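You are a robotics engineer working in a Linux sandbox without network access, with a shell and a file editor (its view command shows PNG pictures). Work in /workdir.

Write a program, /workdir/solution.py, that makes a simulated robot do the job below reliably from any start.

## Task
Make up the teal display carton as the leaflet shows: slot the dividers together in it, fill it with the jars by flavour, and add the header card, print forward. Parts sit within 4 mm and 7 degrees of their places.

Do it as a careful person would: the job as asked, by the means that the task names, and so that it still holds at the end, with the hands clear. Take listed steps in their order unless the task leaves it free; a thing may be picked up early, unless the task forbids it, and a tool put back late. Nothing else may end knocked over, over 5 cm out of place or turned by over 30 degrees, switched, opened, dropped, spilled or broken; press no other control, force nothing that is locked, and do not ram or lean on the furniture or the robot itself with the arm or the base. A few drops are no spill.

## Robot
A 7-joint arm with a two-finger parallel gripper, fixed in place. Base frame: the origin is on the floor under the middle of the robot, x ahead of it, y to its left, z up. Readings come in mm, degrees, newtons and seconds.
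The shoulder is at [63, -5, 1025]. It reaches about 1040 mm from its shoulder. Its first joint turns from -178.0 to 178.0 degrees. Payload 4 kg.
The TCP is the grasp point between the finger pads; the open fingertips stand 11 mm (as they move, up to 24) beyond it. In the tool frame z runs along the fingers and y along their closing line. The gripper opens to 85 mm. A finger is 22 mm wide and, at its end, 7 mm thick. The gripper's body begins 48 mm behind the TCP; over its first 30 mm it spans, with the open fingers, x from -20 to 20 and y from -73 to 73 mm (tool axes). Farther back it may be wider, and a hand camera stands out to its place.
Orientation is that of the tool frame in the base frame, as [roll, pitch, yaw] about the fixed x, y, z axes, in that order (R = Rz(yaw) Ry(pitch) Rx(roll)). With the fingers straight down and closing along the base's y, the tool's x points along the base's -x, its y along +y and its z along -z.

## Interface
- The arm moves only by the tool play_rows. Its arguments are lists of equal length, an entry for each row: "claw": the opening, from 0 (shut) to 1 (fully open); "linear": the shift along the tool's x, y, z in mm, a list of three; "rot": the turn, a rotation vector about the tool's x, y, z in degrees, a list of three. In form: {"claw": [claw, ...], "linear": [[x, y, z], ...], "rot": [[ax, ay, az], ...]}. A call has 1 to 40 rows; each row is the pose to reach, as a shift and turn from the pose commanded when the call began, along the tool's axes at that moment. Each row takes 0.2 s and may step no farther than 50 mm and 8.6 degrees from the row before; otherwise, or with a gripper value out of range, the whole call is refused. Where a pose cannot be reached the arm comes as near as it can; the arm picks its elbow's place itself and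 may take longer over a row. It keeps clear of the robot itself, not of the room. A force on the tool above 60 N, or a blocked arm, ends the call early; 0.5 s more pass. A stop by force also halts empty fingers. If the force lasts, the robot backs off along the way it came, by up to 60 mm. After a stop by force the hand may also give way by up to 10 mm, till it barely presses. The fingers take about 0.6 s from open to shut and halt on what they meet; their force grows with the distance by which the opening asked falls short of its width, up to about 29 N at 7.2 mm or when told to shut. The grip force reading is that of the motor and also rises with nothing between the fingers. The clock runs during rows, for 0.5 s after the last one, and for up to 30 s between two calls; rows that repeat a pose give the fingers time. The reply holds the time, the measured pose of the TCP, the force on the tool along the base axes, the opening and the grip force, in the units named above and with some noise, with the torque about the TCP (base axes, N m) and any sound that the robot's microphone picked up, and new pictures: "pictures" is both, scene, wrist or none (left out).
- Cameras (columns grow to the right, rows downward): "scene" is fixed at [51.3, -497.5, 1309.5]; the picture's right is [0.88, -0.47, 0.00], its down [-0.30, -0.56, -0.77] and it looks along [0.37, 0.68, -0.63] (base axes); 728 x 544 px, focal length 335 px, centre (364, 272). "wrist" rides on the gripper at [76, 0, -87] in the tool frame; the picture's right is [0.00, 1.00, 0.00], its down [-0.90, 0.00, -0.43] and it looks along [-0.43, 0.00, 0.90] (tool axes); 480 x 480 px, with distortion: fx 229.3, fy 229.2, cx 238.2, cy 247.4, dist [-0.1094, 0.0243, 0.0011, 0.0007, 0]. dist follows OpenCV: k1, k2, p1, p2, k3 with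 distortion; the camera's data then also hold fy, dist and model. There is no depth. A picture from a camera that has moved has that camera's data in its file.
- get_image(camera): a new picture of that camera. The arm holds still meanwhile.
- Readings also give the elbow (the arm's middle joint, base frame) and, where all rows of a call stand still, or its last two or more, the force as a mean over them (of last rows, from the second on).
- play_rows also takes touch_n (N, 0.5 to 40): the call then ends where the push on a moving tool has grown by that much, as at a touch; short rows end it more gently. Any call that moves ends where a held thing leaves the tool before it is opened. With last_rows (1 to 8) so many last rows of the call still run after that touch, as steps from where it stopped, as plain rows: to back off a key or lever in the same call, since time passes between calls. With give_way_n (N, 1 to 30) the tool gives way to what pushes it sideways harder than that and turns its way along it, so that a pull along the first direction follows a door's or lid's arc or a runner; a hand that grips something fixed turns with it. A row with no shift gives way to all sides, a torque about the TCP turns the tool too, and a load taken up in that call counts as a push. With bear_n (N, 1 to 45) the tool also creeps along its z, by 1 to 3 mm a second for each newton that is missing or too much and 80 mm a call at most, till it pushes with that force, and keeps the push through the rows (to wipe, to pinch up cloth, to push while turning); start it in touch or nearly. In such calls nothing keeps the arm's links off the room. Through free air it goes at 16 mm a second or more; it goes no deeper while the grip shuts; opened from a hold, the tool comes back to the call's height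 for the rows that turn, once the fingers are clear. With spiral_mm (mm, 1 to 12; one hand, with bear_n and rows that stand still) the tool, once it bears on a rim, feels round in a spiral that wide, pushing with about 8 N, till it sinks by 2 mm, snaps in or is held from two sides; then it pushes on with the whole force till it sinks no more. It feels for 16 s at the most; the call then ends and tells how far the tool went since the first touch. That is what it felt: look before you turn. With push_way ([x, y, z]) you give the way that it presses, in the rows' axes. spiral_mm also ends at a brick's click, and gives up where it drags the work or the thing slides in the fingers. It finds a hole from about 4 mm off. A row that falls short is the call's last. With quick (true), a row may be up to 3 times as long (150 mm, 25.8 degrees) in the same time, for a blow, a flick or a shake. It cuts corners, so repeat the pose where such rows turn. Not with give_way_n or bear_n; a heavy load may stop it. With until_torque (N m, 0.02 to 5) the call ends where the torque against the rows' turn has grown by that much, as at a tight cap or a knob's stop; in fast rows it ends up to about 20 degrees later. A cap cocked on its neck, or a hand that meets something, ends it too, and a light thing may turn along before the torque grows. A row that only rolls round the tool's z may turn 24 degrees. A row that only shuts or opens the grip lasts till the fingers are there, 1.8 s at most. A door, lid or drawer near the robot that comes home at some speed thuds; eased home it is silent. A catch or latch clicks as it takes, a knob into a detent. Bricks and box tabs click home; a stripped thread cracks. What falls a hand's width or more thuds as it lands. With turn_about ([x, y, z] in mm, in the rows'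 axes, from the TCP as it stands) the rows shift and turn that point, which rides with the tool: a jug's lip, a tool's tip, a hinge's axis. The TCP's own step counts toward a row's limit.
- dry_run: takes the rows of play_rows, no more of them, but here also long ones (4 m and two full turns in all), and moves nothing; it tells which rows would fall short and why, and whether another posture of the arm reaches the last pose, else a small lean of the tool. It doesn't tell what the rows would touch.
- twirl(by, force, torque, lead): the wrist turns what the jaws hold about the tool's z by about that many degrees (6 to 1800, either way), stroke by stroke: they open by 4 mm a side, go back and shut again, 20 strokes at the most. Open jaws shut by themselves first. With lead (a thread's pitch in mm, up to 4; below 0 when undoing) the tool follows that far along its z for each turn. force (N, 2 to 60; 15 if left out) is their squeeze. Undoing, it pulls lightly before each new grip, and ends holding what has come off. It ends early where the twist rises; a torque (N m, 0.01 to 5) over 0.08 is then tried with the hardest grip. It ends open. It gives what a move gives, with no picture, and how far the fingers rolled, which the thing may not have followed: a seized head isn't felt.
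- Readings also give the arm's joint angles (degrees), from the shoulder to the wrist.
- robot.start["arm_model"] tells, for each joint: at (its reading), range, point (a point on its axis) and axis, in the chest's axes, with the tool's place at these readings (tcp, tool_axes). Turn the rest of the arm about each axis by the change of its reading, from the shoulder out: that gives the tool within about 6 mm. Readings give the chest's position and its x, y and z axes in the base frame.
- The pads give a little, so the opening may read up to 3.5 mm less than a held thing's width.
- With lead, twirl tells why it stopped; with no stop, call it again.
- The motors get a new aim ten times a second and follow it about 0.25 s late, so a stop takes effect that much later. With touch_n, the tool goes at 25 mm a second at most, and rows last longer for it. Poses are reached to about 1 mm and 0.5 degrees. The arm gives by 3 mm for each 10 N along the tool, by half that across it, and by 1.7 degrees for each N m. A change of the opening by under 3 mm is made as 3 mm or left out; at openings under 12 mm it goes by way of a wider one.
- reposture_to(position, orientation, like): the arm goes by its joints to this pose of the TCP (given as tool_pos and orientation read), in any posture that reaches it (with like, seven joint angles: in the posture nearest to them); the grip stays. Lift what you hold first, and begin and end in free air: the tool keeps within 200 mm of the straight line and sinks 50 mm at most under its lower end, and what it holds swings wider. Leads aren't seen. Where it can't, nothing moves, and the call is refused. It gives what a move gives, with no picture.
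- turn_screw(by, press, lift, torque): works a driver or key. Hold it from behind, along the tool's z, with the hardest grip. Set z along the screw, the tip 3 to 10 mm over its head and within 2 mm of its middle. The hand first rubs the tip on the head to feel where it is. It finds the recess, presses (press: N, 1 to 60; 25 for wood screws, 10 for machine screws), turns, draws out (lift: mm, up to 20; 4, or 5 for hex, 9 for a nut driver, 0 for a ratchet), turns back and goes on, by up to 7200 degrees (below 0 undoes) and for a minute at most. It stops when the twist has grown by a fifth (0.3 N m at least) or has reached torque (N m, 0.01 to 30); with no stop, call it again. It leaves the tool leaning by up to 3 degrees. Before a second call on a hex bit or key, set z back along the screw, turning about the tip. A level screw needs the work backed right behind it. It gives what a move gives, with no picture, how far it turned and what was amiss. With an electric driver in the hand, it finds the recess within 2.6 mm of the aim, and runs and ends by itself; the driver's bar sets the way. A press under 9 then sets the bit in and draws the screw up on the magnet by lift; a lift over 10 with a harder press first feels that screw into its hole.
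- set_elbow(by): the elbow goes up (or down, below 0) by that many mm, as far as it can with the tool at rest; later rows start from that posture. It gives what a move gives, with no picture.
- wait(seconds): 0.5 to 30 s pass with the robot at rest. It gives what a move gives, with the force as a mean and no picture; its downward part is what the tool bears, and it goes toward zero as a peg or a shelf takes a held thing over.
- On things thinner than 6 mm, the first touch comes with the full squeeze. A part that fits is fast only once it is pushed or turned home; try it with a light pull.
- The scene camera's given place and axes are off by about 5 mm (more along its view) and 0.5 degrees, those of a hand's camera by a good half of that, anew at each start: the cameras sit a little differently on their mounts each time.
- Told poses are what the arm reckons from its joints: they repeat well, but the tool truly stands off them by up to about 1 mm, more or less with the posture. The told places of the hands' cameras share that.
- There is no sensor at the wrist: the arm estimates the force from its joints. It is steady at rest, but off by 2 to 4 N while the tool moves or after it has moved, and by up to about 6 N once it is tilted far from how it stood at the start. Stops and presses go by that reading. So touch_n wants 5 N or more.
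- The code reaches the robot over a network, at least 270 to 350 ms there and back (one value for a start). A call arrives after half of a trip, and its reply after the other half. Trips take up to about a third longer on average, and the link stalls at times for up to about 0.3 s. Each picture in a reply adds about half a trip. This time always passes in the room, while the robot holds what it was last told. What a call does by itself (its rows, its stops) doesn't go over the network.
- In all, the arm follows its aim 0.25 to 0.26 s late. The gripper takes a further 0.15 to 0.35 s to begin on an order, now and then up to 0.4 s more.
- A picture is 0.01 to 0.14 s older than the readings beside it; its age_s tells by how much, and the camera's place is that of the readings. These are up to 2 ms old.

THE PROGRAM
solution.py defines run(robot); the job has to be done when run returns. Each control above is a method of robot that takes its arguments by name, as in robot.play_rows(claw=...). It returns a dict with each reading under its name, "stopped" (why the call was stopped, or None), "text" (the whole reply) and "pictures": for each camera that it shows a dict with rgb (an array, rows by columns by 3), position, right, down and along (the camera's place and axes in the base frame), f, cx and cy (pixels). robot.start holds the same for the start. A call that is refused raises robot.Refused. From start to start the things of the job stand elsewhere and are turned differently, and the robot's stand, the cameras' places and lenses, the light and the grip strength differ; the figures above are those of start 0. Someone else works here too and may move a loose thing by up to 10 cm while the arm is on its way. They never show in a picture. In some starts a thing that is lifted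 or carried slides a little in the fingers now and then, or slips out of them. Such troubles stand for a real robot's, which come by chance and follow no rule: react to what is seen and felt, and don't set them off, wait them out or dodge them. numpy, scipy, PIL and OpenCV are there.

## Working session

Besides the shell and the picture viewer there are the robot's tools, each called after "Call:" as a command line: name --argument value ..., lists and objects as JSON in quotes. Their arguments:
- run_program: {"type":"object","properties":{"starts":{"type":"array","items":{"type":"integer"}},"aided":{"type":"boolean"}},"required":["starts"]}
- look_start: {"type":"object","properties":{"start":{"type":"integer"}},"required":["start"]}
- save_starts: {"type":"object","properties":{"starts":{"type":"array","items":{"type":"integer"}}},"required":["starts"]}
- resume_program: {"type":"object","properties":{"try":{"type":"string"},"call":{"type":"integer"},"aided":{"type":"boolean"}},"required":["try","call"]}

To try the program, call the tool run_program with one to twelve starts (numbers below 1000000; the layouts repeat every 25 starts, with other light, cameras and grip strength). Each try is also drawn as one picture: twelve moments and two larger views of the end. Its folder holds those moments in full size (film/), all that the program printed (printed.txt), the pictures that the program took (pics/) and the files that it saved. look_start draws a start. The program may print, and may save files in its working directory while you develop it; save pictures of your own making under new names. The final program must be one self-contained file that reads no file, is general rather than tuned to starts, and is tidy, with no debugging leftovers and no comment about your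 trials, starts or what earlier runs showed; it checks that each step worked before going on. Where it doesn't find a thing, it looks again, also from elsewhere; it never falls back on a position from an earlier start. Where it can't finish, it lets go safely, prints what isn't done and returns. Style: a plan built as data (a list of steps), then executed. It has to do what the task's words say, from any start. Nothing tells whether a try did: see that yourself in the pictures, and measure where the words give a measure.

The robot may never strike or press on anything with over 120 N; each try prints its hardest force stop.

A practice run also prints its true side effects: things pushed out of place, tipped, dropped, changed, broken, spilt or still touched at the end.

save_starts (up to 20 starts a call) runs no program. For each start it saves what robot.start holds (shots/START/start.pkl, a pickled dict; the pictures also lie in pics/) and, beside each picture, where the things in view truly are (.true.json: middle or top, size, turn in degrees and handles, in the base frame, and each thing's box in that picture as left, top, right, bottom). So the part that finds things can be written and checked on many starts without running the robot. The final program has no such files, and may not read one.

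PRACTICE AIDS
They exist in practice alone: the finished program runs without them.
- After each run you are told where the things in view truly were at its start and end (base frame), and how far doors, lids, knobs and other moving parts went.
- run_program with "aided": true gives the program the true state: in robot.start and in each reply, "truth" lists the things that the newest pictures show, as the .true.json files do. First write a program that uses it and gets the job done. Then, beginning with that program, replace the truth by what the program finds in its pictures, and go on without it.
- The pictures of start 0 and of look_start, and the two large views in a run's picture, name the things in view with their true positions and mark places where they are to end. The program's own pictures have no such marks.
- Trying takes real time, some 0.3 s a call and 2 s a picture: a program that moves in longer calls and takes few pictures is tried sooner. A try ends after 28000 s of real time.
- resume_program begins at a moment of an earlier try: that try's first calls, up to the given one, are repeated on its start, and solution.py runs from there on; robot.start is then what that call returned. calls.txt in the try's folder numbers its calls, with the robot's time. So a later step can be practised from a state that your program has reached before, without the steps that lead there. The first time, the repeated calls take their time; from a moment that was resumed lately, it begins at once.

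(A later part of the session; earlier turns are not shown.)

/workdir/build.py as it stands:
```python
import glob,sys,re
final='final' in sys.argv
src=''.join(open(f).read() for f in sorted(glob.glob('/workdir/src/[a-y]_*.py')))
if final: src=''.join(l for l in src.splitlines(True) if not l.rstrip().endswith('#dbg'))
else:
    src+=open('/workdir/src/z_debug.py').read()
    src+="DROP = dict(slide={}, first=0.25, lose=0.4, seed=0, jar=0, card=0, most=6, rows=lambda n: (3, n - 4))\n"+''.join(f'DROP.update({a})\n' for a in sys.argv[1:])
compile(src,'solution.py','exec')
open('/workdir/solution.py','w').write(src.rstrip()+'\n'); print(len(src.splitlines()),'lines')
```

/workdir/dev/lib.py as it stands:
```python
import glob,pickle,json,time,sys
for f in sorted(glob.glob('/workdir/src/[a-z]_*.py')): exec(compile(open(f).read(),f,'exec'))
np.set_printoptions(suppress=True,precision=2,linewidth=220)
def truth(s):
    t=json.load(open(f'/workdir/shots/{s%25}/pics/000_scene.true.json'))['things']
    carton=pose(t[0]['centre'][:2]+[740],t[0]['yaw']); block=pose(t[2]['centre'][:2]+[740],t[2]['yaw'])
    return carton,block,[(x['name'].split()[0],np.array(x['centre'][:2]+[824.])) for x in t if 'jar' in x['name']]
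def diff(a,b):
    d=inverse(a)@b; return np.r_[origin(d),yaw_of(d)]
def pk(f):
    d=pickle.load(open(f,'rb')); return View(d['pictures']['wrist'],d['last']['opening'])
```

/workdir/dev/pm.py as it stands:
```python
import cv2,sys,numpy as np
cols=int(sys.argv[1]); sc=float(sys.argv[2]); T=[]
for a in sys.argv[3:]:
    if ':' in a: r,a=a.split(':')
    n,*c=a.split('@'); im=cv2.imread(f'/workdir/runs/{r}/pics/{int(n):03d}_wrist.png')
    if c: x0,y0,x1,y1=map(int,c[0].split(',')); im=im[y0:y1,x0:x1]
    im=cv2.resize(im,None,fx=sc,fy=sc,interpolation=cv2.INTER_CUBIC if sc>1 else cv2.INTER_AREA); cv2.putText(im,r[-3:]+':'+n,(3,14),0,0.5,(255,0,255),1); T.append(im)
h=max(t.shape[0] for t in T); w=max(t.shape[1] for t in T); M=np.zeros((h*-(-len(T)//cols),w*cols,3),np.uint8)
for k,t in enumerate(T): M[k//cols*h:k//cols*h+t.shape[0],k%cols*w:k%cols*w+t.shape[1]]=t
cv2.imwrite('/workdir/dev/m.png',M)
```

```bash
cd /workdir && cat src/f_looking.py
```

```text
# ------------------------------------------------------------------ looking

# Wide views, as: turn from the carton's azimuth, distance short of the carton, tilt of the hand.
LOOKOUTS = ((0, 170, 35), (30, 170, 35), (-3, 290, 4), (-22, 170, 35), (-30, 300, 6),
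            (25, 260, 8), (42, 110, 35), (18, 60, 40), (-14, 60, 35))
# Close views of the carton, as: turn of the hand from its azimuth, slant of the line of sight.
CARTON_VIEWS = ((70, 18), (70, -12), (0, -8), (-70, -12), (-70, 18))
# Rounds of views of a fallen divider, as: how far along its way, turns of the hand, slant of the line of sight.
FALL_VIEWS = ((0.7, (80, 0, -80), 28), (0.15, (-110, -40, 40, 110), 36), (0.45, (75, 10, -75), 40),
              (1.0, (-110, -35, 35, 110), 28), (0.5, (80, -10, -80), 36), (0.0, (-110, -45, 45, 110), 32))


class Scout:
    """Takes the hand about the bench and keeps track of the things on it."""

    def __init__(self, robot):
        self.robot, self.arm, self.bench = robot, Arm(robot), Bench()
        self.held = None            # the part in the fingers, with its frame in the hand's
        self.last_held = None       # its frame when it was last felt there
        self.missed_at = None       # and the frame that it should have had when it was missed
        self.sag = SAG              # how much lower than that it may hang
        self.cast = 0.0             # how far the light shifts the hues of the lids
        self.drift = np.zeros(3)    # how far the work has shifted the carton
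        self.aside = 0.0            # by how much views are turned, so that each attempt at a step sees things anew

    def route(self, goal):
        arm = self.arm
        points = [hand_points(max(arm.opening, arm.claw))]
        if self.held:
            points += [outline(self.held), outline(self.held) - self.sag * arm.aim[2, :3]]
        return plan_route(arm, goal, np.vstack(points), self.bench, 30 if self.held else 42)

    def withdraw(self):
        """Takes the empty hand high up and the arm back to its ready posture."""
        arm = self.arm
        high = arm.within_reach(raised(arm.aim, max(self.bench.table + 330 - origin(arm.aim)[2], 0)))
        if not any(arm.play(self.route(high)) for _ in range(2)):
            raise Setback("the hand did not get clear of the bench")
        arm.face(arm.azimuth(origin(arm.aim)))

    def travel(self, goal, look=False):
        arm = self.arm
        if not self.held and arm.contorted():
            self.withdraw()
        elif not self.held:
            arm.raise_elbow()
        arrived = arm.play(self.route(goal), look)
        if not arrived and not arm.reply["stopped"] and gap(arm.hand, goal)[0] < 10:
            arrived = arm.move(goal, look=look)
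        self.check_hold()
        if not arrived:
            raise Setback("the hand did not get where it should")
        return arm.view

    def check_hold(self):
        arm = self.arm
        if not self.held:
            return
        self.missed_at = arm.hand @ self.held.seat
        if arm.opening < max(self.held.size[1] - 10, arm.claw + 1.0) or "left the tool" in str(arm.reply["stopped"]):
            name, self.held = self.held.name, None
            raise Setback(f"the {name} has slipped out of the fingers")
        self.last_held = self.missed_at

    def in_the_way(self, without=None):
        """The solids that may hide something from the hand's camera."""
        tall = [solid for solid in self.bench.parts(without) if solid.size[2] > CARTON[2]]
        return tall + ([self.held.solid(self.arm.hand)] if self.held else [])

    def lookout(self, near, turn, short, tilt):
        arm = self.arm
        azimuth, distance = arm.azimuth(near) + turn - self.aside / 3, np.linalg.norm((near - arm.shoulder)[:2])
        place = arm.shoulder * (1, 1, 0) + heading(azimuth) * max(distance - short, 320) + Z * (self.bench.table + 350)
        return self.travel(arm.within_reach(pose(place, azimuth + self.aside, tilt)), look=True)

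    def inspect(self, target, yaws, slants, distance):
        """A close view of a target from the easiest of the given directions; earlier ones are preferred."""
        arm, solids, points = self.arm, self.bench.solids(), hand_points(self.arm.claw)
        hands = [arm.within_reach(arm.viewpoint(target, yaw + self.aside, slant, distance + more))
                 for more in (0, 40, 90) for slant in slants for yaw in yaws]
        costs = [arm.strain(hand) + crowding(clearance(apply(hand, points), solids), 8) + 4 * k / len(hands)
                 for k, hand in enumerate(hands)]
        return self.travel(hands[int(np.argmin(costs))], look=True)

    def spot_carton(self):
        """Roughly where the carton is, from the fixed camera or else from a look round."""
        near = spot_carton(View(self.robot.get_image(camera="scene")["pictures"]["scene"]))
        for azimuth in (0, -50, -100, 50, 100, 150):
            if near is None:
                self.arm.face(azimuth)
                near = spot_carton(self.lookout(self.arm.shoulder + heading(azimuth) * 600, 0, 170, 35))
        if near is None:
            raise Setback("the carton is not in sight")
        return near

    def note_carton(self, view, near):
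        """Finds the carton in a view, turned as nearly as it can be as before.  Tells whether it did."""
        bench = self.bench
        found = search_carton(view, near * (1, 1, 0), bench.table)
        rise, least = (5.0, 0.3) if bench.carton is None else (0.01, 0.5)
        if found is not None and bench.carton is not None:
            found = found @ pose(yaw=90 * round((yaw_of(bench.carton) - yaw_of(found)) / 90))
        fit = max((fit_carton(view, guess, [part.solid(guess) for part in bench.contents if part.size[2] > CARTON[2]], rise=rise)
                   for guess in (bench.carton, found) if guess is not None), default=Fit(0))
        dbg('note_carton', fit.frame, fit.share)  #dbg
        if fit.share > least:
            bench.carton = fit.frame
        return fit.share > least

    def relocate_carton(self, near):
        """Finds the carton in a wide view, which it returns."""
        for lookout in LOOKOUTS:
            if self.note_carton(self.lookout(near, *lookout), near):
                return self.arm.view
        raise Setback("the carton is not in sight")

    def measure_carton(self):
        """Finds the empty carton and its front, and how the hand's camera sits on its mount."""
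        arm, bench = self.arm, self.bench
        near = self.spot_carton() if bench.carton is None else origin(bench.carton)
        arm.face(arm.azimuth(near))
        arm.claw = 0.0
        views = [self.relocate_carton(near)]
        rim = apply(bench.carton, Z * CARTON[2])
        for turn, slant in CARTON_VIEWS:
            hand = arm.viewpoint(rim, arm.azimuth(rim) + turn + self.aside, slant, 255)
            views.append(self.travel(arm.within_reach(hand), look=True))
        turned = [calibrate(views, bench.carton @ pose(yaw=yaw))[1] for yaw in range(0, 360, 90)]
        *_, (_, _, rival), (correction, carton, agreed) = sorted((calibrate(views, frame) for frame in turned),
                                                                 key=lambda found: found[2].mean())
        dbg('calibrated', origin(correction), turn_of(correction), carton, rival.mean(), agreed)  #dbg
        if (agreed - rival).mean() < 0.06 or agreed[1:].min() < 0.5:
            raise Setback("the views of the carton disagree")
        arm.correction, bench.carton = correction, carton

    def note_block(self, views):
        """Finds the block where it was, or else anywhere near the carton.  Tells whether it did."""
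        bench, fits = self.bench, [Fit(0)]
        yaws = np.arange(0, 360, 3) if bench.block is None else yaw_of(bench.block) + np.arange(-60, 61, 3)
        for guess in (bench.block, *search_block(views, origin(bench.carton), bench.table, bench.stock, yaws)):
            if guess is not None:
                nearest_first = sorted(views, key=lambda view: np.linalg.norm(view.eye - origin(guess)))
                block, _, agreed = fit_block(nearest_first, guess, bench.stock, [])
                fits.append(Fit(agreed.mean(), block))
        dbg('note_block', max(fits).frame, *[fit.share for fit in fits])  #dbg
        if max(fits).share > 0.4:
            bench.block = max(fits).frame
        return max(fits).share > 0.4

    def side_views(self, target, slants):
        """Close views of a target from its left and from its right."""
        turns = np.array([70, 45, 20])
        return [self.inspect(target, self.arm.azimuth(target) + side * turns, slants, 240) for side in (1, -1)]

    def loose_lids(self, views):
        """The lids that the views show, but for those of the packed jars."""
        bench = self.bench
        filled = [part.solid(bench.carton) for part in bench.contents if part.kind in COLUMNS]
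        return [lid for lid in search_lids(views, origin(bench.carton), 600, bench.table + JAR[2])
                if lid.score > 0.43 and lid.coloured and clearance(lid.place[None], filled) > 0]

    def note_jars(self, lids):
        """Notes the upright jars that are still to be packed.  Returns the lids whose flavours may be mixed up."""
        bench = self.bench
        bench.jars, bench.strays = [], []
        matches = match_lids(lids, bench.missing())
        dbg('note_jars', len(lids), *[f'{f[0]} {l.place[:2].round()} {l.score:.2f} {l.hue:.0f}+{l.doubt:.0f}' for l, f in matches])  #dbg
        for lid, flavour in matches:
            jar = Part(flavour, pose(lid.place - Z * JAR[2]))
            (bench.strays if bench.on_carton(jar) else bench.jars).append(jar)
        if len(matches) > len(ROWS):
            self.cast = np.median([lid.hue - LID_HUES[flavour] for lid, flavour in matches if flavour != "guava"])
        unclear = {lid: flavour for lid, flavour in matches if lid.unclear}
        return list(unclear) if len({*unclear.values(), *bench.missing()}) > 1 else []

    def note_strays(self, views):
        """Searches the views for the missing jars in any attitude."""
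        bench = self.bench
        for flavour in bench.missing():
            fit = JarSearch(views, LID_HUES[flavour] + self.cast).best(origin(bench.carton), 520, bench.table, bench.solids())
            dbg('note_strays', flavour, fit.share, fit.frame @ pose(Z * 42))  #dbg
            if fit.share > (0.4 if len(views) < len(LOOKOUTS) else 0.3):
                bench.strays.append(Part(flavour, fit.frame))

    def survey(self):
        """Looks over the bench, from one place after another, until all the things are found."""
        bench = self.bench
        self.arm.claw = 0.0
        views, block_seen = [self.relocate_carton(origin(bench.carton))], not bench.stock
        for lookout in LOOKOUTS[1:]:
            views.append(self.lookout(origin(bench.carton), *lookout))
            if len(views) >= 3:
                block_seen = block_seen or self.note_block(views)
                lids = self.loose_lids(views)
                if (unclear := self.note_jars(lids)) and block_seen:
                    self.note_jars([Lid(views + self.side_views(lid.place, (36, 28)), lid.place, lid.score)
                                    if lid in unclear else lid for lid in lids])
                if len(views) >= 5:
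                    self.note_strays(views)
                if block_seen and not bench.missing():
                    bench.spots = bench.spots or [jar.seat for jar in bench.jars]
                    return
        raise Setback("some jars are not in sight" if block_seen else "the cards are not in sight")

    def sight_stray(self, jar):
        """Brings a stray jar's frame up to date from two close views."""
        self.arm.claw = 0.0
        search = JarSearch(self.side_views(jar.middle, (20, 8)), LID_HUES[jar.kind] + self.cast)
        fit = search.best(jar.middle, 40, self.bench.table, self.bench.solids(jar))
        dbg('sight_stray', fit.share, fit.frame @ pose(Z * 42))  #dbg
        if fit.share < 0.42:
            raise Setback(f"the fallen {jar.name} is not where it was")
        jar.seat = fit.frame

    def sight_fallen(self, kind):
        """Searches a divider's way until it is glimpsed, then looks from all round.  Its lower face is called its back."""
        arm, bench, views, fit = self.arm, self.bench, [], Fit(0)
        arm.claw = 0.0
        for way, turns, slant in FALL_VIEWS:
            glimpsed = fit.share > 0.45
            place = Part(kind, fit.frame).middle if glimpsed else origin(way * self.missed_at + (1 - way) * self.last_held)
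            place = place * (1, 1, 0) + Z * (bench.table + 40)
            views = views[-4:] + [self.inspect(place, arm.azimuth(place) + turn * np.array([1, 0.8, 0.6]), (slant, slant - 10), 260)
                                  for turn in turns]
            fit = DividerSearch(views, kind, bench).best(place, (25, 25, 45) if glimpsed else (120, 120, 45))
            dbg('sight_fallen', fit.share, fit.frame @ pose(Z * 25))  #dbg
            if glimpsed and fit.share > 0.45:
                return Part(kind, fit.frame @ pose(yaw=180 * (fit.frame[2, 1] > 0)))
        raise Setback(f"the fallen {kind} card is not in sight")

    def carton_near(self, expected):
        """The best fit of the carton in the latest picture, at or near a frame."""
        view, solids = self.arm.view, self.in_the_way()
        fits = [fit_carton(view, expected @ pose(shift), solids) for shift in (0 * X, 7 * X, -7 * X, 7 * Y, -7 * Y)]
        return max(fits + [fit_carton(view, expected, solids, (2.5, 2))], key=lambda fit: fit.share - gap(fit.frame, expected)[0] / 100)

    def sight_carton(self, pushed=0 * X):
        """The carton's frame, brought up to date from the latest picture.  It is expected where it was pushed."""
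        bench, expected = self.bench, pose(pushed) @ self.bench.carton
        fit = self.carton_near(expected)
        dbg('sight_carton', fit.frame, 'moved', inverse(expected) @ fit.frame, fit.share)  #dbg
        if fit.share < (0.35 if gap(fit.frame, expected)[0] < 2.5 else 0.5):
            raise Setback("the carton is not where it was")
        self.drift += origin(fit.frame) - origin(bench.carton)
        bench.carton = fit.frame
        return fit.frame

    def sight_block(self, views, card):
        """Brings the block and its cards up to date from close views of one of them."""
        bench = self.bench
        block, seats, agreed = fit_block(views, bench.block, bench.stock, replace(bench, block=None).solids())
        dbg('sight_block', block, 'moved', inverse(bench.block) @ block, agreed, np.array([s[0, 3] for s in seats]), np.array([angles(s)[2] for s in seats]))  #dbg
        if agreed.mean() < 0.45 or agreed[bench.stock.index(card)] < 0.3:
            raise Setback(f"the {card.name} is not where it was")
        bench.block = block
        for part, seat, share in zip(bench.stock, seats, agreed):
            if share > 0.45:
                part.seat = seat

    def sight_divider(self):
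        """Brings the line of the held divider up to date from the latest picture.  Tells whether that shows it."""
        fit = fit_card(self.arm.view, self.held.solid(self.arm.hand))
        if fit.share > 0.7:
            self.held.seat = self.held.seat @ fit.frame
        return fit.share > 0.5

    def lid_shift(self, view, jar, holder):
        """How far a close view shows a standing jar's lid from where it should be; None if it is not there."""
        top = apply(holder @ jar.seat, Z * JAR[2])
        lids = [lid for lid in search_lids([view], top, 60, top[2])
                if np.linalg.norm(lid.place - top) < 10 and (lid.misfit(jar.kind) < 1 or not lid.coloured)]
        seen, agreed = fit_lid(view, lids[0].place) if lids else (top, 0.0)
        dbg('lid_shift', jar.kind, seen - top, agreed, *[f'{l.score:.2f} {l.hue:.0f}+{l.doubt:.0f}' for l in lids[:1]])  #dbg
        return (seen - top) * (1, 1, 0) if agreed > 0.5 else None

    def shown_packed(self, part):
        """Whether the latest picture shows a part in its place in the carton."""
        view, carton = self.arm.view, self.bench.carton
        if part.kind in COLUMNS:
            shift = self.lid_shift(view, part, carton)
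            return shift is not None and np.linalg.norm(shift) < 5
        if part.kind == "header":
            dbg('print_share', print_share(view, carton @ part.seat))  #dbg
            return print_share(view, carton @ part.seat) > 0.2
        return fit_card(view, part.solid(carton), self.in_the_way()).share > 0.4

    def not_packed(self, parts):
        """Those of the parts that no view from above, of up to three, shows in their places in the carton."""
        arm, bench = self.arm, self.bench
        arm.claw = 0.0
        middle = apply(bench.carton, Z * CARTON[2])
        for turns, slants in (((0, 45, -45), (0, -8)), ((80, 55), (-4, 6)), ((-80, -55), (6, -4))):
            if parts and self.note_carton(self.inspect(middle, arm.azimuth(middle) + np.array(turns), slants, 280), middle):
                parts = [part for part in parts if not self.shown_packed(part)]
        return parts

    def check_display(self):
        """Checks the jars and the header; the dividers, checked as they went in, are hidden between the jars."""
        amiss = self.not_packed([part for part in self.bench.contents if part.size[2] > CARTON[2]])
        if amiss:
            raise Setback("not seen in its place: " + ", ".join(part.name for part in amiss))
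```

```bash
cd /workdir && python3 dev/pm.py 3 0.9 061_start765:164 167 171 && sed -n 163,172p runs/061_start765/calls.txt
```

```text
163 738.3 s play_rows
164 749.7 s play_rows
165 762.2 s play_rows
166 777.0 s play_rows
167 793.5 s play_rows
168 798.5 s play_rows
169 803.3 s play_rows
170 807.9 s reposture_to
171 811.0 s play_rows
172 814.4 s play_rows
```

View /workdir/dev/m.png

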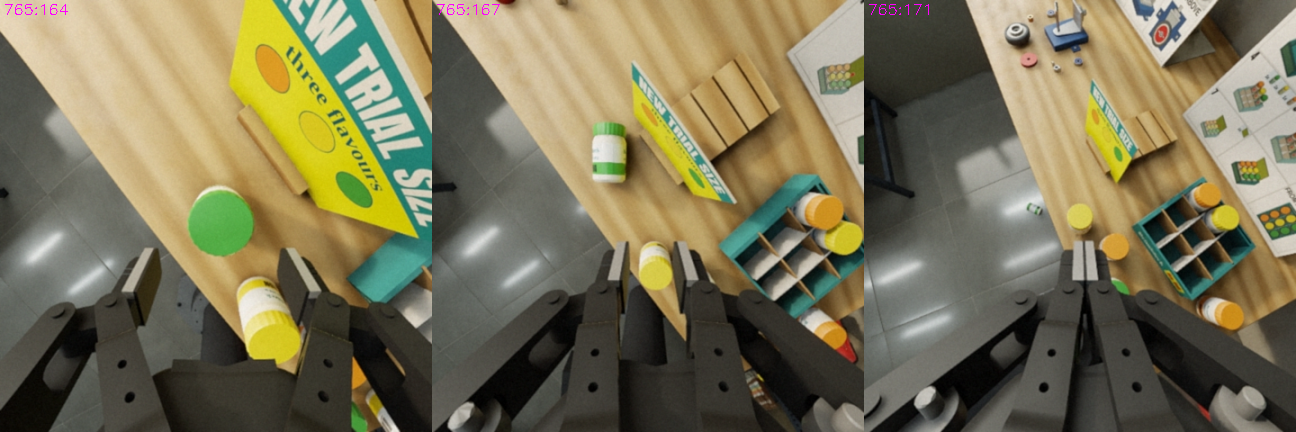

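```bash
cd /workdir && cat src/e_planning.py
```

```text
# ----------------------------------------------------------------- planning

CARD_OPENING, JAR_OPENING, STRAY_OPENING, JAR_RELEASE = 15.0, 70.0, 62.0, 58.0
ENTRY = CARTON[2] - CARTON_FLOOR    # a part is so far above its seat when it meets the rim
HOVER = 22.0                        # the room left under what is carried
SAG = 10.0                          # and more in case it has slid in the fingers
SWING = 55.0                        # or still more in case it has swung round in a jam
EDGE_ROOM, EDGE_SQUEEZE = 8.0, 4.0  # a fallen divider is taken by its edges, so lightly that it does not buckle
SCOOP_OPENING, SCOOP_LEAN = 38.0, 45.0


def outline(part):
    """Points on the edges of a part, in the frame of what holds it."""
    wide, deep, tall = part.size
    if part.kind in CARDS:
        return apply(part.seat, box_points((-wide / 2, -deep / 2, 0), (wide / 2, deep / 2, tall), 4))
    return apply(part.seat, np.vstack([heading(np.arange(0, 360, 12)) * wide / 2 + Z * z for z in (0, 25, 50, tall)]))


def plan_route(arm, goal, points, bench, step):
    """Poses that take the hand up, across and down to a goal, clear of a jar wherever one may have been put."""
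    solids, floor = bench.solids(), bench.table + JAR[2]

    def room(hands):
        return clearance(np.vstack([apply(hand, points) for hand in hands]), solids)

    def through(corners, *pace):
        return [arm.within_reach(hand) for a, b in zip(corners, corners[1:]) for hand in arm.line(a, b, *pace)]

    ends = (arm.aim, goal)
    turn, tight = gap(*ends)[1], min(room([goal]), HOVER) - 1.5
    lowest = min(origin(end)[2] for end in ends)
    if np.linalg.norm((origin(goal) - origin(arm.aim))[:2]) > 30 or turn > 20:
        lowest = max(lowest, floor + HOVER - min((points @ end[2, :3]).min() for end in ends))
    for height in lowest + np.arange(0, 300, 15):
        over = [arm.within_reach(raised(end, max(0, height - origin(end)[2]))) for end in ends]
        if room(over) < HOVER - 1 or room([goal] + through([goal, over[1]], 10, 4)) < tight:
            continue
        direct = over[:1] + arm.line(*over, 10, 4)
        middle = direct[len(direct) // 2]
        inward = -heading(arm.azimuth(origin(middle))) * np.clip(220 - arm.spare_reach(middle), 0, 100) / 100
        for detour in (60, 130) if turn > 45 else (0, 60, 130):
            corners = [over[0], arm.within_reach(pose(inward * detour) @ middle), over[1]]
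            across = through(corners, 12, 4)
            if room(over + across) >= HOVER - 1 and all(np.linalg.norm(arm.wrist(hand)) > FOLDED + 30 for hand in across):
                legs = [through(leg, step) for leg in ([ends[0], over[0]], corners, [over[1], goal])]
                return [hand for leg in legs for hand in leg + leg[-1:]]
    raise Setback("no clear way for the hand")


def crowding(room, least):
    """A cost that grows as the room falls toward the least that will do, and is infinite below."""
    return np.inf if room < least else max(0, least + 6 - room) ** 2 / 6


@dataclass(order=True)
class Grip:
    """A way to move a part: the hand's frame in the part's, and the frame in which the part ends."""
    cost: float
    hand: np.ndarray = field(default=None, compare=False)
    seat: np.ndarray = field(default=None, compare=False)


def hand_cost(arm, hand, lift, points, solids, least):
    """How awkward and how crowded it is to work at a pose and to rise from it."""
    outward = max(0, hand[:3, 2] @ heading(arm.azimuth(origin(hand))))
    cost = max(arm.strain(hand), arm.strain(raised(hand, lift))) + 15 * outward
    return cost + crowding(clearance(apply(hand, points), solids), least) if np.isfinite(cost) else cost


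def card_grips(arm, bench, card, holder):
    """The grips by which a card can be drawn out of its holder."""
    length, _, tall = card.size
    frame, solids, points = holder @ upright(card.seat), bench.solids(card), hand_points(CARD_OPENING)
    depth = 22 if card.kind == "header" else 15
    grips = []
    for along, yaw, tilt in itertools.product(np.linspace(-0.3, 0.3, 7) * length, (0, 180), range(-28, 50, 7)):
        grip = pose((along, 0, tall - depth), yaw, tilt) @ pose(Z * 12)
        cost = abs(along) / 15 + (tilt / 25) ** 2 + hand_cost(arm, frame @ grip, 45, points, solids, 2)
        grips.append(Grip(cost, grip))
    return sorted(grip for grip in grips if np.isfinite(grip.cost))


def deepened(kind, hand):
    """A hand's frame on a card.  On the tall header it is taken down as far as the hand's body allows."""
    points = hand_points(0)
    room = clearance(apply(hand, points[points[:, 2] >= 48]), [Solid(pose(), CARDS[kind])])
    return raised(hand, min(8 - room, 0)) if kind == "header" else hand


def card_placing(arm, holder, seats, grips, solids, lift=95):
    """The best of the grips for setting a card into one of the seats of a holder."""
    points, best = hand_points(CARD_OPENING), Grip(np.inf)
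    for grip, seat in itertools.product(grips, seats):
        if grip.cost < best.cost:
            cost = grip.cost + hand_cost(arm, holder @ seat @ grip.hand, lift, points, solids, 2)
            best = min(best, Grip(cost, grip.hand, seat))
    return best


def seats_of(goal):
    """A divider may go in either way round; the header may not."""
    return [goal.seat] if goal.kind == "header" else [goal.seat, goal.seat @ pose(yaw=180)]


def best_heading(arm, foot, grip, yaws, opening, solids, least):
    """The cost and the yaw of the best way to hold a jar that stands at foot."""
    points = hand_points(opening)
    solids = [solid for solid in solids if solid.distance(origin(foot) + Z * 20) < 170]
    return min((hand_cost(arm, foot @ pose(yaw=yaw) @ grip, JAR[2] + HOVER, points, solids, least), yaw) for yaw in yaws)


def jar_hold(tilt):
    return pose(Z * (JAR[2] - 13), tilt=tilt) @ pose(Z * 8)


def jar_placing(arm, bench, goal, hold):
    """The cost and the turn of the best way to set a held jar into its cell."""
    yaws = np.arange(0, 360, 7.5) - yaw_of(hold)
    return best_heading(arm, bench.carton @ goal.seat, hold, yaws, JAR_RELEASE, bench.solids(goal), -1.5)


def jar_grip(arm, bench, jar, goal, opening):
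    grips = []
    for tilt in (12, 18, 24, 30, 36):
        hold = jar_hold(tilt)
        cost, yaw = best_heading(arm, jar.seat, hold, np.arange(0, 360, 10), opening, bench.solids(jar), (opening - 60) / 3)
        grips.append(Grip(cost + jar_placing(arm, bench, goal, hold)[0] + tilt / 12, pose(yaw=yaw) @ hold))
    return min(grips)


def stray_grips(arm, bench, jar, least):
    """The grips by which a stray jar can be taken up, each with the turn about its axis that brings the hand into line."""
    solids, points, grips = bench.solids(), hand_points(STRAY_OPENING), []
    for yaw, tilt in itertools.product(range(0, 360, 12), range(-150, 151, 15)):
        turn = pose(yaw=yaw, tilt=tilt) @ pose(Z * 8)
        _, roll, steepness, _ = jar.seat[2] @ turn
        for height in (26, 42, 58, 72) if steepness > 0.6 and abs(roll) < 0.22 else ():
            hand = jar.seat @ raised(turn, height)
            shallow = jar.solid().distance(apply(hand, Z * 22)) > -5
            if shallow and clearance(apply(hand, points), [bench.table_top(), jar.solid()]) > 4:
                cost = hand_cost(arm, hand, JAR[2], points, solids, least) + abs(height - 45) / 15
                grips.append(Grip(cost + 6 * abs(roll) + 4 * (1 - steepness), raised(turn, height), pose(yaw=-yaw)))
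    return sorted(grips)


def stray_placing(arm, bench, jar, grips, seats):
    """The best of the grips for setting a stray jar down in one of the seats."""
    solids, points, best = bench.solids(), hand_points(STRAY_OPENING), Grip(np.inf)
    for grip, seat in itertools.product(grips, seats):
        placed = replace(jar, seat=seat @ grip.seat)
        hand = placed.seat @ grip.hand
        cost = grip.cost + 4 * (1 - hand[2, 2])
        if cost < best.cost and hand[2, 2] > 0.2 and clearance(apply(hand, points), [bench.table_top()]) > 9:
            cost += hand_cost(arm, hand, JAR[2] + HOVER, points, solids, 4) + crowding(clearance(outline(placed), solids), 4)
            best = min(best, Grip(cost, grip.hand, placed.seat))
    return best


def rescue_grip(arm, bench, jar, least):
    """The best way to stand a stray jar on a free spot, or else to lay it down where that is much easier."""
    bench = replace(bench, strays=[other for other in bench.strays if other is not jar])
    stands = [spot @ pose(yaw=yaw) for spot in bench.free_spots()[:3] for yaw in range(0, 360, 20)]
    grips = stray_grips(arm, bench, jar, least)
    best = stray_placing(arm, bench, jar, grips, stands)
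    for stand in stands if best.cost > 18 else ():
        lying = replace(jar, seat=stand @ pose(Z * JAR[0] / 2, tilt=90) @ pose(-Z * JAR[2] / 2))
        laying = stray_placing(arm, bench, jar, grips, [lying.seat, lying.seat @ pose(yaw=180)])
        if laying.cost + 14 < best.cost:
            standing = stray_placing(arm, bench, lying, stray_grips(arm, bench, lying, 4), stands)
            best = min(best, replace(laying, cost=laying.cost + 6 + standing.cost))
    return best


def reach_cost(arm, hand, opening, solids):
    """How awkward and how crowded it is to come to a pose along the fingers."""
    if hand[2, 2] < 0.55:
        return np.inf
    points = hand_points(opening)
    points = np.vstack([points] + [points[points[:, 2] < 0] + Z * back for back in (15, 30, 45)])
    return hand_cost(arm, hand, 60, points, solids, -1) + 6 * (1 - hand[2, 2])


def scooping(rest, lean):
    """The hand whose lower finger holds up the top edge of a divider that leans so far from a rest."""
    top = rest @ pose(lean=-lean) @ pose((0, 1.5, ENTRY), lean=lean - SCOOP_LEAN)
    return top @ pose((0, -SCOOP_OPENING / 2, fingertip(SCOOP_OPENING) - 27))


def scoop_path(rest, yaw):
    """The hand gets a finger under a divider that lies flat and rolls it up."""
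    path = [pose(rest[:3, 1] * 7) @ scooping(rest, 90) @ pose(Z * back) for back in range(60, -1, -15)]
    return [hand @ pose(yaw=yaw) for hand in path + [scooping(rest, lean) for lean in np.linspace(90, SCOOP_LEAN, 10)]]


def bridge(arm, bench, held):
    """Where to lay a divider flat across the carton: the hand's frame for that, and its path to scoop it up there."""
    solids, points, best = bench.solids(), hand_points(SCOOP_OPENING), (np.inf, None, None)
    half = np.arange(15, held.size[0] / 2 - 6)
    under = np.array([[[(s * x, y, -1) for x in half] for s in (-1, 1)] for y in (-8, 15, 38)])
    for yaw, x, y in itertools.product(range(0, 360, 15), CELL * np.array([0, -0.5, 0.5, -1, 1]), range(5, 100, 10)):
        rest = bench.carton @ pose(yaw=yaw) @ pose((x, -y, CARTON[2]))
        hand = rest @ pose(2 * Z, lean=-90) @ inverse(held.seat)
        if room_at(apply(rest, under), solids).min(-1).max() < 0 and clearance(apply(raised(hand, 8), outline(held)), solids) > 7:
            for path in (scoop_path(rest, 0), scoop_path(rest, 180)):
                cost = (max(hand_cost(arm, stage, 40, points, solids, 3) for stage in (*path[4:6], path[-1]))
                        + hand_cost(arm, raised(hand, 10), 60, hand_points(JAR_RELEASE), solids, -1))
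                best = min(best, (cost, hand, path), key=lambda way: way[0])
    return best[1:]


def width_across(kind, hand):
    """How wide a card is between the fingers of a hand, given in its frame."""
    return np.abs(hand[:3, 1]) @ CARDS[kind]


def edge_grips(arm, bench, card):
    """The grips from edge to edge on a divider that lies on its back."""
    solids, grips = [solid for solid in bench.solids() + [bench.table_top()] if solid.distance(card.middle) < 250], []
    face = pose(Z * card.size[2] / 2, lean=90)
    for along, yaw, tilt, lean in itertools.product(np.linspace(-0.42, 0.42, 9) * card.size[0], (0, 180),
                                                    range(-36, 37, 12), range(-20, 21, 10)):
        grip = face @ pose(X * along, yaw, tilt, lean)
        width = width_across(card.kind, grip)
        grip = grip @ pose(Z * (fingertip(width) - width / 2 * np.tan(np.radians(abs(lean)))))
        cost = abs(along) / 20 + abs(tilt) / 10 + abs(lean) / 3 + reach_cost(arm, card.seat @ grip, width + EDGE_ROOM, solids)
        grips.append(Grip(cost, grip))
    return sorted(grip for grip in grips if np.isfinite(grip.cost))


def face_grips(arm, bench, card):
    """The usual grips, as far as they can be had on a card that stands askew."""
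    solids = bench.solids() + [bench.table_top()]
    return [grip for grip in card_grips(arm, bench, Part(card.kind, pose()), card.seat)
            if np.isfinite(reach_cost(arm, card.seat @ grip.hand, CARD_OPENING, solids))]


def carton_draw(arm, bench):
    """The least pull of the carton toward the robot after which the header can be put in."""
    grips, inward = card_grips(arm, bench, bench.card("header"), bench.block), -heading(arm.azimuth(origin(bench.carton)))
    costs = [(card_placing(arm, pose(inward * pull) @ bench.carton, [HEADER.seat], grips, []).cost
              + (6 + pull / 30 if pull else 0), pull) for pull in range(0, 161, 20)]
    return inward * min(costs)[1]


def block_path(block, pull, turn):
    """The frames of the block as it is drawn toward its front and turned on the way."""
    return list(itertools.accumulate([block] + [pose((0, -pull / 12, 0), turn / 12)] * 12, np.matmul))


def block_draw(arm, bench):
    """The least pull and turn of the block after which the header can be taken out of it."""
    others = replace(bench, block=None).solids()
    points = np.vstack([outline(card) for card in bench.stock] + [box_points((-50, -100, 0), (50, 100, 22), 5)])
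    least, best = min(8, clearance(apply(bench.block, points), others) - 1), (np.inf, 0, 0)
    draws = [(pull, turn) for pull in (0, 14, 26, 38) for turn in (0, -7, 7, -14, 14, -21, 21) if abs(turn) <= pull]
    for pull, turn in draws:
        effort = 5 + pull / 20 + abs(turn) / 10 if pull else 0
        path = block_path(bench.block, pull, turn)
        if effort < best[0] and clearance(np.vstack([apply(frame, points) for frame in path[::3]]), others) >= least:
            grips = card_grips(arm, replace(bench, block=path[-1]), bench.card("header"), path[-1])
            best = min(best, (effort + card_placing(arm, path[-1], SPARE_SLOTS, grips, []).cost, pull, turn))
    return best[1:]
```

```bash
cd /workdir && cat dev/exp.sh; cat dev/exp_tail.py | head -60; cat dev/replay.py; grep -n "sight_fallen\|edges\|edge grip\|Could not\|seek_card" runs/060_start759/log.txt | cut -c1-200 | head -30
```

```text
cd /workdir && python3 build.py >/dev/null && cat dev/exp_tail.py >> solution.py

def run(robot):
    robot = Recorder(robot)
    p = Packer(robot); arm, bench = p.arm, p.bench
    p.do(PLAN[0]); p.do(PLAN[1])
    out = open('falls.pkl', 'wb')
    for step in (PLAN[2], PLAN[3], PLAN[5]):
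        goal = step.part
        try:
            DROP['card'] = 0
            p.pick_card(goal.kind, bench.carton, seats_of(goal))
            DROP['card'] = 1; DROP['rows'] = lambda n: (1, n - 5)
            p.bring_card(bench.carton, seats_of(goal), ENTRY)
        except Setback as e:
            print(e)
        DROP['card'] = 0
        try:
            p.withdraw(); p.survey()
            target = origin(p.missed_at) * (1, 1, 0) * 0.6 + 0.4 * origin(p.last_held) * (1, 1, 0) + Z * (bench.table + 20)
            arm.claw = 0.0
            views = p.side_views(target, (25, 15)) + [p.inspect(target, arm.azimuth(target) + np.array([0, 30, -30]), (0, 10, 20), 260)]
            truth = [x for x in arm.reply.get('truth') or [] if 'strip' in x['name']]
            pickle.dump(dict(kind=goal.kind, views=[dict(vars(v), rgb=np.uint8(v.rgb)) for v in views], last=p.last_held, missed=p.missed_at, table=bench.table,
                             solids=[vars(s) for s in bench.solids()], truth=truth, carton=bench.carton, block=bench.block), out); out.flush()
        except Setback as e:
            print(e)
from lib import *
import lib, rec
class Done(BaseException): pass
class Replay:
    class Refused(Exception): pass
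    def __init__(s,run,stop=10**9):
        s.R=rec.load(run); s.start=rec.dec(s.R[0][2]); s.n=0; s.stop=stop
    def __getattr__(s,name):
        def call(**kw):
            if s.n>=s.stop or s.n+1>=len(s.R): raise Done
            s.n+=1
            if s.R[s.n][0]!=name: print('DIVERGED at',s.n,name,s.R[s.n][0]); raise Done
            return rec.dec(s.R[s.n][2])
        return call
def upto(run,n,own=True,log=False):
    """the Packer of the run's own program, just before call n+1"""
    d=(glob.glob(f'/workdir/runs/{run}') or glob.glob(f'/workdir/runs/{run}*'))[0]
    import types
    m=types.ModuleType('sol'); sys.modules['sol']=m
    exec(compile(open(d+'/solution.py' if own else '/workdir/solution.py').read(),'sol','exec'),m.__dict__)
    box=[]; old=m.Packer.__init__
    def init(s,r): box.append(s); old(s,r)
    m.Packer.__init__=init
    if log: m._LOG[0]=sys.stdout
    try: m.run(Replay(run,n))
    except Done: pass
    return box[0]
def overlay(view,solids,box=None,sc=3,pts=()):
    x0,y0,x1,y1=box or (0,0,view.rgb.shape[1],view.rgb.shape[0])
    im=cv2.resize(view.rgb[y0:y1,x0:x1,::-1].astype(np.uint8),None,fx=sc,fy=sc,interpolation=cv2.INTER_CUBIC)
    def dot(P,c):
        for p in (view.project(P)-(x0,y0)+0.5)*sc-0.5:
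            if 0<=p[0]<im.shape[1]-1 and 0<=p[1]<im.shape[0]-1: im[int(round(p[1])),int(round(p[0]))]=c
    for s in solids:
        w,d,h=s.size
        P=np.vstack([heading(np.arange(0,360,2.))*w/2+Z*z for z in (0,h)]) if s.rounding else box_points((-w/2,-d/2,0),(w/2,d/2,h),0.7)
        dot(apply(s.frame,P),(255,0,255))
    for P in pts: dot(P,(0,255,255))
    return im
def save(*ims,cols=9):
    h=max(t.shape[0] for t in ims); w=max(t.shape[1] for t in ims); cols=min(cols,len(ims)); M=np.zeros((h*-(-len(ims)//cols),w*cols,3),np.uint8)
    for k,t in enumerate(ims): M[k//cols*h:k//cols*h+t.shape[0],k%cols*w:k%cols*w+t.shape[1]]=t
    cv2.imwrite('/workdir/dev/m.png',M)
68:PRINT Could not slot in the back brown divider: the brown card has slipped out of the fingers
87:seek_card 0.23 <11.2 -81.5 11.1|0.0 -2.5 -2.5> <687.5 57.7 777.1|-119.0 -2.5 -2.5>
95:sight_fallen 0.63 <661.8 70.8 756.3|-119.6 -179.8 -55.7>
108:sight_fallen 0.65 <661.7 70.6 756.2|-119.2 179.8 -56.4>
109:PRINT Could not slot in the back brown divider: the brown card has fallen where it cannot be picked up
128:seek_card 0.22 <-19.4 -81.6 18.1|0.5 -10.6 -1.9> <700.9 80.9 783.7|-118.7 -10.6 -1.9>
138:sight_fallen 0.59 <661.8 71.1 757.2|-119.6 -179.8 -55.8>
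150:sight_fallen 0.64 <661.5 70.9 756.3|-119.4 -179.8 -56.1>
151:PRINT Could not slot in the back brown divider: the brown card has fallen where it cannot be picked up
170:seek_card 0.23 <12.6 -80.6 10.6|-0.3 -3.7 -1.9> <687.0 56.2 776.5|-119.4 -3.7 -1.9>
178:sight_fallen 0.63 <661.0 70.7 756.0|-118.6 179.3 -56.6>
193:sight_fallen 0.66 <661.4 70.7 756.2|-118.9 179.6 -56.5>
194:edges 15.85 [-74.76 -11.71 20.74] <622.4 6.8 768.0|60.7 0.2 -13.5> 48.01
204:edge grip <-0.4 -0.5 1.0|-0.3 -0.1 -0.2> 44.80
210:PRINT Could not slot in the back brown divider: the fingers did not shut on the brown card
229:seek_card 0.25 <10.4 -81.6 11.9|-0.0 -10.3 -2.1> <685.8 54.7 777.5|-119.1 -10.3 -2.1>
239:sight_fallen 0.60 <662.0 71.1 756.9|-119.9 -179.4 -55.1>
251:sight_fallen 0.64 <661.5 70.8 756.2|-119.1 179.9 -56.6>
252:PRINT Could not slot in the back brown divider: the brown card has fallen where it cannot be picked up
271:seek_card 0.20 <10.9 -81.6 11.3|0.3 -10.8 -2.2> <685.9 53.9 776.9|-118.8 -10.8 -2.2>
281:sight_fallen 0.38 <879.9 144.9 778.3|-150.6 -166.0 -13.4>
293:sight_fallen 0.66 <661.4 70.5 756.6|-118.5 178.8 -56.3>
303:sight_fallen 0.65 <661.8 71.4 756.8|-119.7 -179.6 -56.0>
304:PRINT Could not slot in the back brown divider: the brown card has fallen where it cannot be picked up
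323:seek_card 0.20 <-10.3 -82.5 16.0|0.7 11.0 2.6> <697.7 83.5 781.5|-118.4 11.0 2.6>
331:sight_fallen 0.64 <661.4 71.5 756.2|-119.3 -179.8 -56.3>
346:sight_fallen 0.67 <661.8 70.7 756.8|-118.8 179.2 -56.3>
347:edges 12.44 [56.07 -16.24 22.14] <683.5 122.7 772.4|60.3 0.5 -23.7> 49.76
356:edge grip <-0.3 0.2 0.3|0.2 0.1 0.2> 46.10
362:PRINT Could not slot in the back brown divider: the fingers did not shut on the brown card
```

```bash
cd /workdir && sed -n 55,68p runs/060_start759/log.txt | cut -c1-160; sed -n 186,210p runs/060_start759/log.txt | cut -c1-160; cat src/b_things.py | sed -n 1,140p
```

```text
sight_block <763.5 28.2 741.0|-119.3 -0.0 0.0> moved <-0.2 0.9 0.0|-0.8 -0.0 0.0> [0.64 0.62 0.61 0.56 1] [-0 0.31 0.13 -0.29 -1.16] [0.18 -0.08 -0.2 -0.23 1.7]
  #16 play_ 13 T t61 [691.8 68 793.6] F [-0.6 0.2 0.2] op 14.80 q [3 58 -7 59 7 63 51]  
      miss [-0.38 -0.13 -0.38] [0.18 0.1 0.24]
  #17 play_ 2  t63 [691.7 68 793.7] F [-0.4 0.1 0.4] op 2.90 q [3 58 -7 59 7 63 51]  
      miss [-0.35 -0.02 -0.2] [0.15 0.08 0.19]
grasp brown card 2.90
  #18 play_ 5  t65 [691.9 68 826.1] F [0.4 -0.2 0.8] op 2.90 q [3 56 -7 58 7 67 50]  
      TRUE brown divider strip (693.0, 67.0, 804.0) -120.00 0
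      TRUE brown divider strip (729.0, 48.0, 771.0) -119.00 0
      miss [-0.33 -0.09 0.12] [0 0.1 -0.26]
  #19 play_ 19 P t66 [692.1 67.6 903.5] F [1.3 0.1 1.6] op 0.00 q [3 52 -8 52 6 77 51] stopped in row 4: the held thing left the tool; the commanded pose is  
      TRUE brown divider strip (663.0, 71.0, 755.0) -119.00 124
      miss [205.1 136.06 30.16] [-0.03 0 18.74]
PRINT Could not slot in the back brown divider: the brown card has slipped out of the fingers
  #71 play_ 15 P t381 [612.2 -41.6 898.9] F [1.6 -0.2 -0.3] op 0.00 q [-58 66 -76 86 33 55 58]  
      miss [-0.66 0.13 -0.02] [-0.03 0.16 -0.04]
  #72 play_ 7  t384 [612.6 -41.1 1071.1] F [0.7 -0.2 0.8] op 0.00 q [-57 54 -83 70 24 74 56]  
      miss [0.24 -0.06 -0.03] [-0.02 0.12 -0.03]
  #73 repos 0  t389 [458.9 -29.6 1090.1] F [0.5 1.3 -0.8] op 0.00 q [-8 12 -4 85 1 83 -1]  
  #74 play_ 18 P t393 [667.3 -69.5 875.7] F [-0.9 0.9 -0.1] op 0.00 q [-34 70 -29 41 -17 91 114]  
      miss [-0.28 0.02 -0.64] [-0.03 -0.14 -0.03]
sight_fallen 0.66 <661.4 70.7 756.2|-118.9 179.6 -56.5>
edges 15.85 [-74.76 -11.71 20.74] <622.4 6.8 768.0|60.7 0.2 -13.5> 48.01
  #75 play_ 13  t427 [612.7 12 811.2] F [-0.4 0.8 0.9] op 56.00 q [15 42 16 96 -6 32 61]  
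      miss [-0.04 0.6 -0.47] [-0.08 0.06 0.24]
  #76 play_ 13 T t431 [623.2 6.1 766.8] F [-0.8 -0.3 -0.2] op 56.00 q [13 47 14 95 -6 27 62] stopped in row 13: the force on the tool changed by as much as was 
      miss [-0.23 -0.73 3.54] [-0.08 0.06 0.24]
  #77 play_ 1  t432 [622.2 6.5 768.1] F [0.1 0.4 -0.7] op 56.00 q [13 47 14 96 -6 27 61]  
      miss [-0.13 0.73 -0.07] [-0.1 0 -0]
  #78 play_ 2  t434 [622.4 6.3 769.1] F [0.3 -0.3 1.9] op 44.80 q [14 47 14 96 -6 27 61]  
      TRUE brown divider strip (663.0, 71.0, 756.0) -119.00 126
      miss [-0.18 0.09 0.85] [-0.08 0.02 -0.51]
edge grip <-0.4 -0.5 1.0|-0.3 -0.1 -0.2> 44.80
  #79 play_ 2  t435 [622.6 6.4 768] F [1 0.4 -0.4] op 56.00 q [13 47 14 96 -6 27 61]  
      TRUE orange trial jar (692.0, 183.0, 782.0) -5.00 0
      miss [0.04 0.21 -0.42] [0.04 -0.05 -0.12]
  #80 play_ 5  t437 [622.1 6.6 818.5] F [0.8 2 -0.6] op 56.00 q [14 42 15 94 -5 34 61]  
      miss [-0.04 0.57 0.28] [-0.07 -0.04 -0.09]
PRINT Could not slot in the back brown divider: the fingers did not shut on the brown card
# --------------------------------------------------------- things and plan

TABLE = 740.0                   # nominal height of the table top
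CARTON = (186.0, 184.0, 54.0)
CARTON_FLOOR = 4.0
CELL = 57.0                     # pitch of the cells
GRID_Y = -4.0                   # middle of the cells in the carton
INSIDE = 84.0                   # half the width of the carton's inside
HEADER_Y = 86.0                 # the slot in the back wall
SLOT = 4.0                      # width of grooves and slots
BLOCK = (100.0, 200.0, 22.0)    # the slotted block that holds the cards
BLOCK_PITCH, BLOCK_FLOOR = 41.0, 6.0
JAR = (50.0, 50.0, 84.0)
LID_RADIUS = 24.0
CARDS = {"brown": (178.0, 3.0, 50.0), "white": (166.0, 3.0, 50.0), "header": (160.0, 3.0, 150.0)}
KIT = ("brown", "brown", "white", "white", "header")    # in the block, front to back
LID_HUES = {"orange": 38.0, "lemon": 57.0, "guava": 123.0}
HUE_RANGES = {"orange": (24, 52), "lemon": (45, 77), "guava": (85, 160)}


def block_slot(index):
    return pose((0, (index - 2) * BLOCK_PITCH, BLOCK_FLOOR))


def leaning(seat, lean):
    """A card's frame in the block, leant about the middle of its slot."""
    middle = Z * (BLOCK[2] - BLOCK_FLOOR) / 2
    return seat @ pose(middle, lean=lean) @ pose(-middle)


def upright(seat):
    return leaning(seat, -angles(seat)[2])


@dataclass(eq=False)
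class Part:
    """A card or a jar, with its frame in whatever holds it: the block, the carton, the hand or the table."""
    kind: str
    seat: np.ndarray

    @property
    def size(self):
        return CARDS.get(self.kind, JAR)

    @property
    def name(self):
        return f"{self.kind} {'card' if self.kind in CARDS else 'jar'}"

    @property
    def middle(self):
        return apply(self.seat, Z * self.size[2] / 2)

    def lies_along(self, seat):
        """Whether a card's lower edge lies along that of a seat."""
        return np.abs(apply(inverse(seat) @ self.seat, np.outer((-0.5, 0.5), X * self.size[0]))[:, 1:]).max() < 4

    def solid(self, holder=np.eye(4)):
        return Solid(holder @ self.seat, self.size, 0.0 if self.kind in CARDS else JAR[0] / 2)


@dataclass
class Step:
    """A line of the plan: what it says, the Packer's method that does it and the part as it ends in the carton."""
    text: str
    action: str
    part: Part = None


def packed(kind, x, y, yaw=0.0):
    return Part(kind, pose((x, y, CARTON_FLOOR), yaw))


ROWS = {"back": GRID_Y + CELL, "middle": GRID_Y, "front": GRID_Y - CELL}
COLUMNS = {"orange": -CELL, "lemon": 0.0, "guava": CELL}
SPARE_SLOTS = [block_slot(0), block_slot(1)]
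HEADER = packed("header", 0, HEADER_Y)

PLAN = [
    Step("find the carton", "measure_carton"),
    Step("find the cards and the jars", "survey"),
    Step("slot in the back brown divider", "add_card", packed("brown", 0, GRID_Y + CELL / 2)),
    Step("slot in the front brown divider", "add_card", packed("brown", 0, GRID_Y - CELL / 2)),
    Step("bring the header within reach", "draw_block"),
    Step("slot in the left white divider", "add_card", packed("white", -CELL / 2, GRID_Y, 90)),
    Step("set the header aside to make room for the hand", "set_header_aside"),
    Step("slot in the right white divider", "add_card", packed("white", CELL / 2, GRID_Y, 90)),
    *(Step(f"put the {flavour} jar in the {row} row", "add_jar", packed(flavour, x, y))
      for row, y in ROWS.items() for flavour, x in COLUMNS.items()),
    Step("check the jars", "check_display"),
    Step("bring the header's slot within reach", "draw_carton"),
    Step("add the header card, print forward", "add_card", HEADER),
    Step("put the carton back", "return_carton"),
    Step("check the display", "check_display"),
]


@dataclass
class Bench:
    """Where the things were last seen."""
    carton: np.ndarray = None
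    block: np.ndarray = None
    stock: list = field(default_factory=lambda: [Part(kind, block_slot(k)) for k, kind in enumerate(KIT)])
    jars: list = field(default_factory=list)        # standing on the table
    strays: list = field(default_factory=list)      # jars that have come to rest in any other way
    spots: list = field(default_factory=list)       # where the jars stood at first
    contents: list = field(default_factory=list)

    @property
    def table(self):
        return TABLE if self.carton is None else origin(self.carton)[2]

    def card(self, kind):
        """The foremost card of a kind in the block."""
        return min((card for card in self.stock if card.kind == kind), key=lambda card: origin(card.seat)[1])

    def empty_slots(self):
        return [slot for slot in map(block_slot, range(len(KIT)))
                if all(gap(slot, card.seat)[0] > BLOCK_PITCH / 2 for card in self.stock)]

    def missing(self):
        """The flavours of the jars that are not accounted for."""
        kinds = [part.kind for part in self.contents + self.jars + self.strays]
        return [flavour for flavour in COLUMNS for _ in range(len(ROWS) - kinds.count(flavour))]

    def on_carton(self, jar):
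        return Solid(self.carton, (*CARTON[:2], 300)).distance(jar.middle) < JAR[0] / 3

    def parts(self, without=None):
        groups = ((self.carton, self.contents), (self.block, self.stock), (np.eye(4), self.jars + self.strays))
        return [part.solid(holder) for holder, parts in groups if holder is not None
                for part in parts if part is not without]

    def walls(self):
        wide, deep, tall = CARTON
        side, back, front = wide / 2 - INSIDE, deep / 2 - GRID_Y - INSIDE, deep / 2 + GRID_Y - INSIDE
        return [Solid(self.carton @ pose((x, y, 0)), (*size, tall)) for x, y, size in (
            ((side - wide) / 2, 0, (side, deep)), ((wide - side) / 2, 0, (side, deep)),
            (0, (deep - back) / 2, (wide, back)), (0, (front - deep) / 2, (wide, front)))]

    def table_top(self):
```

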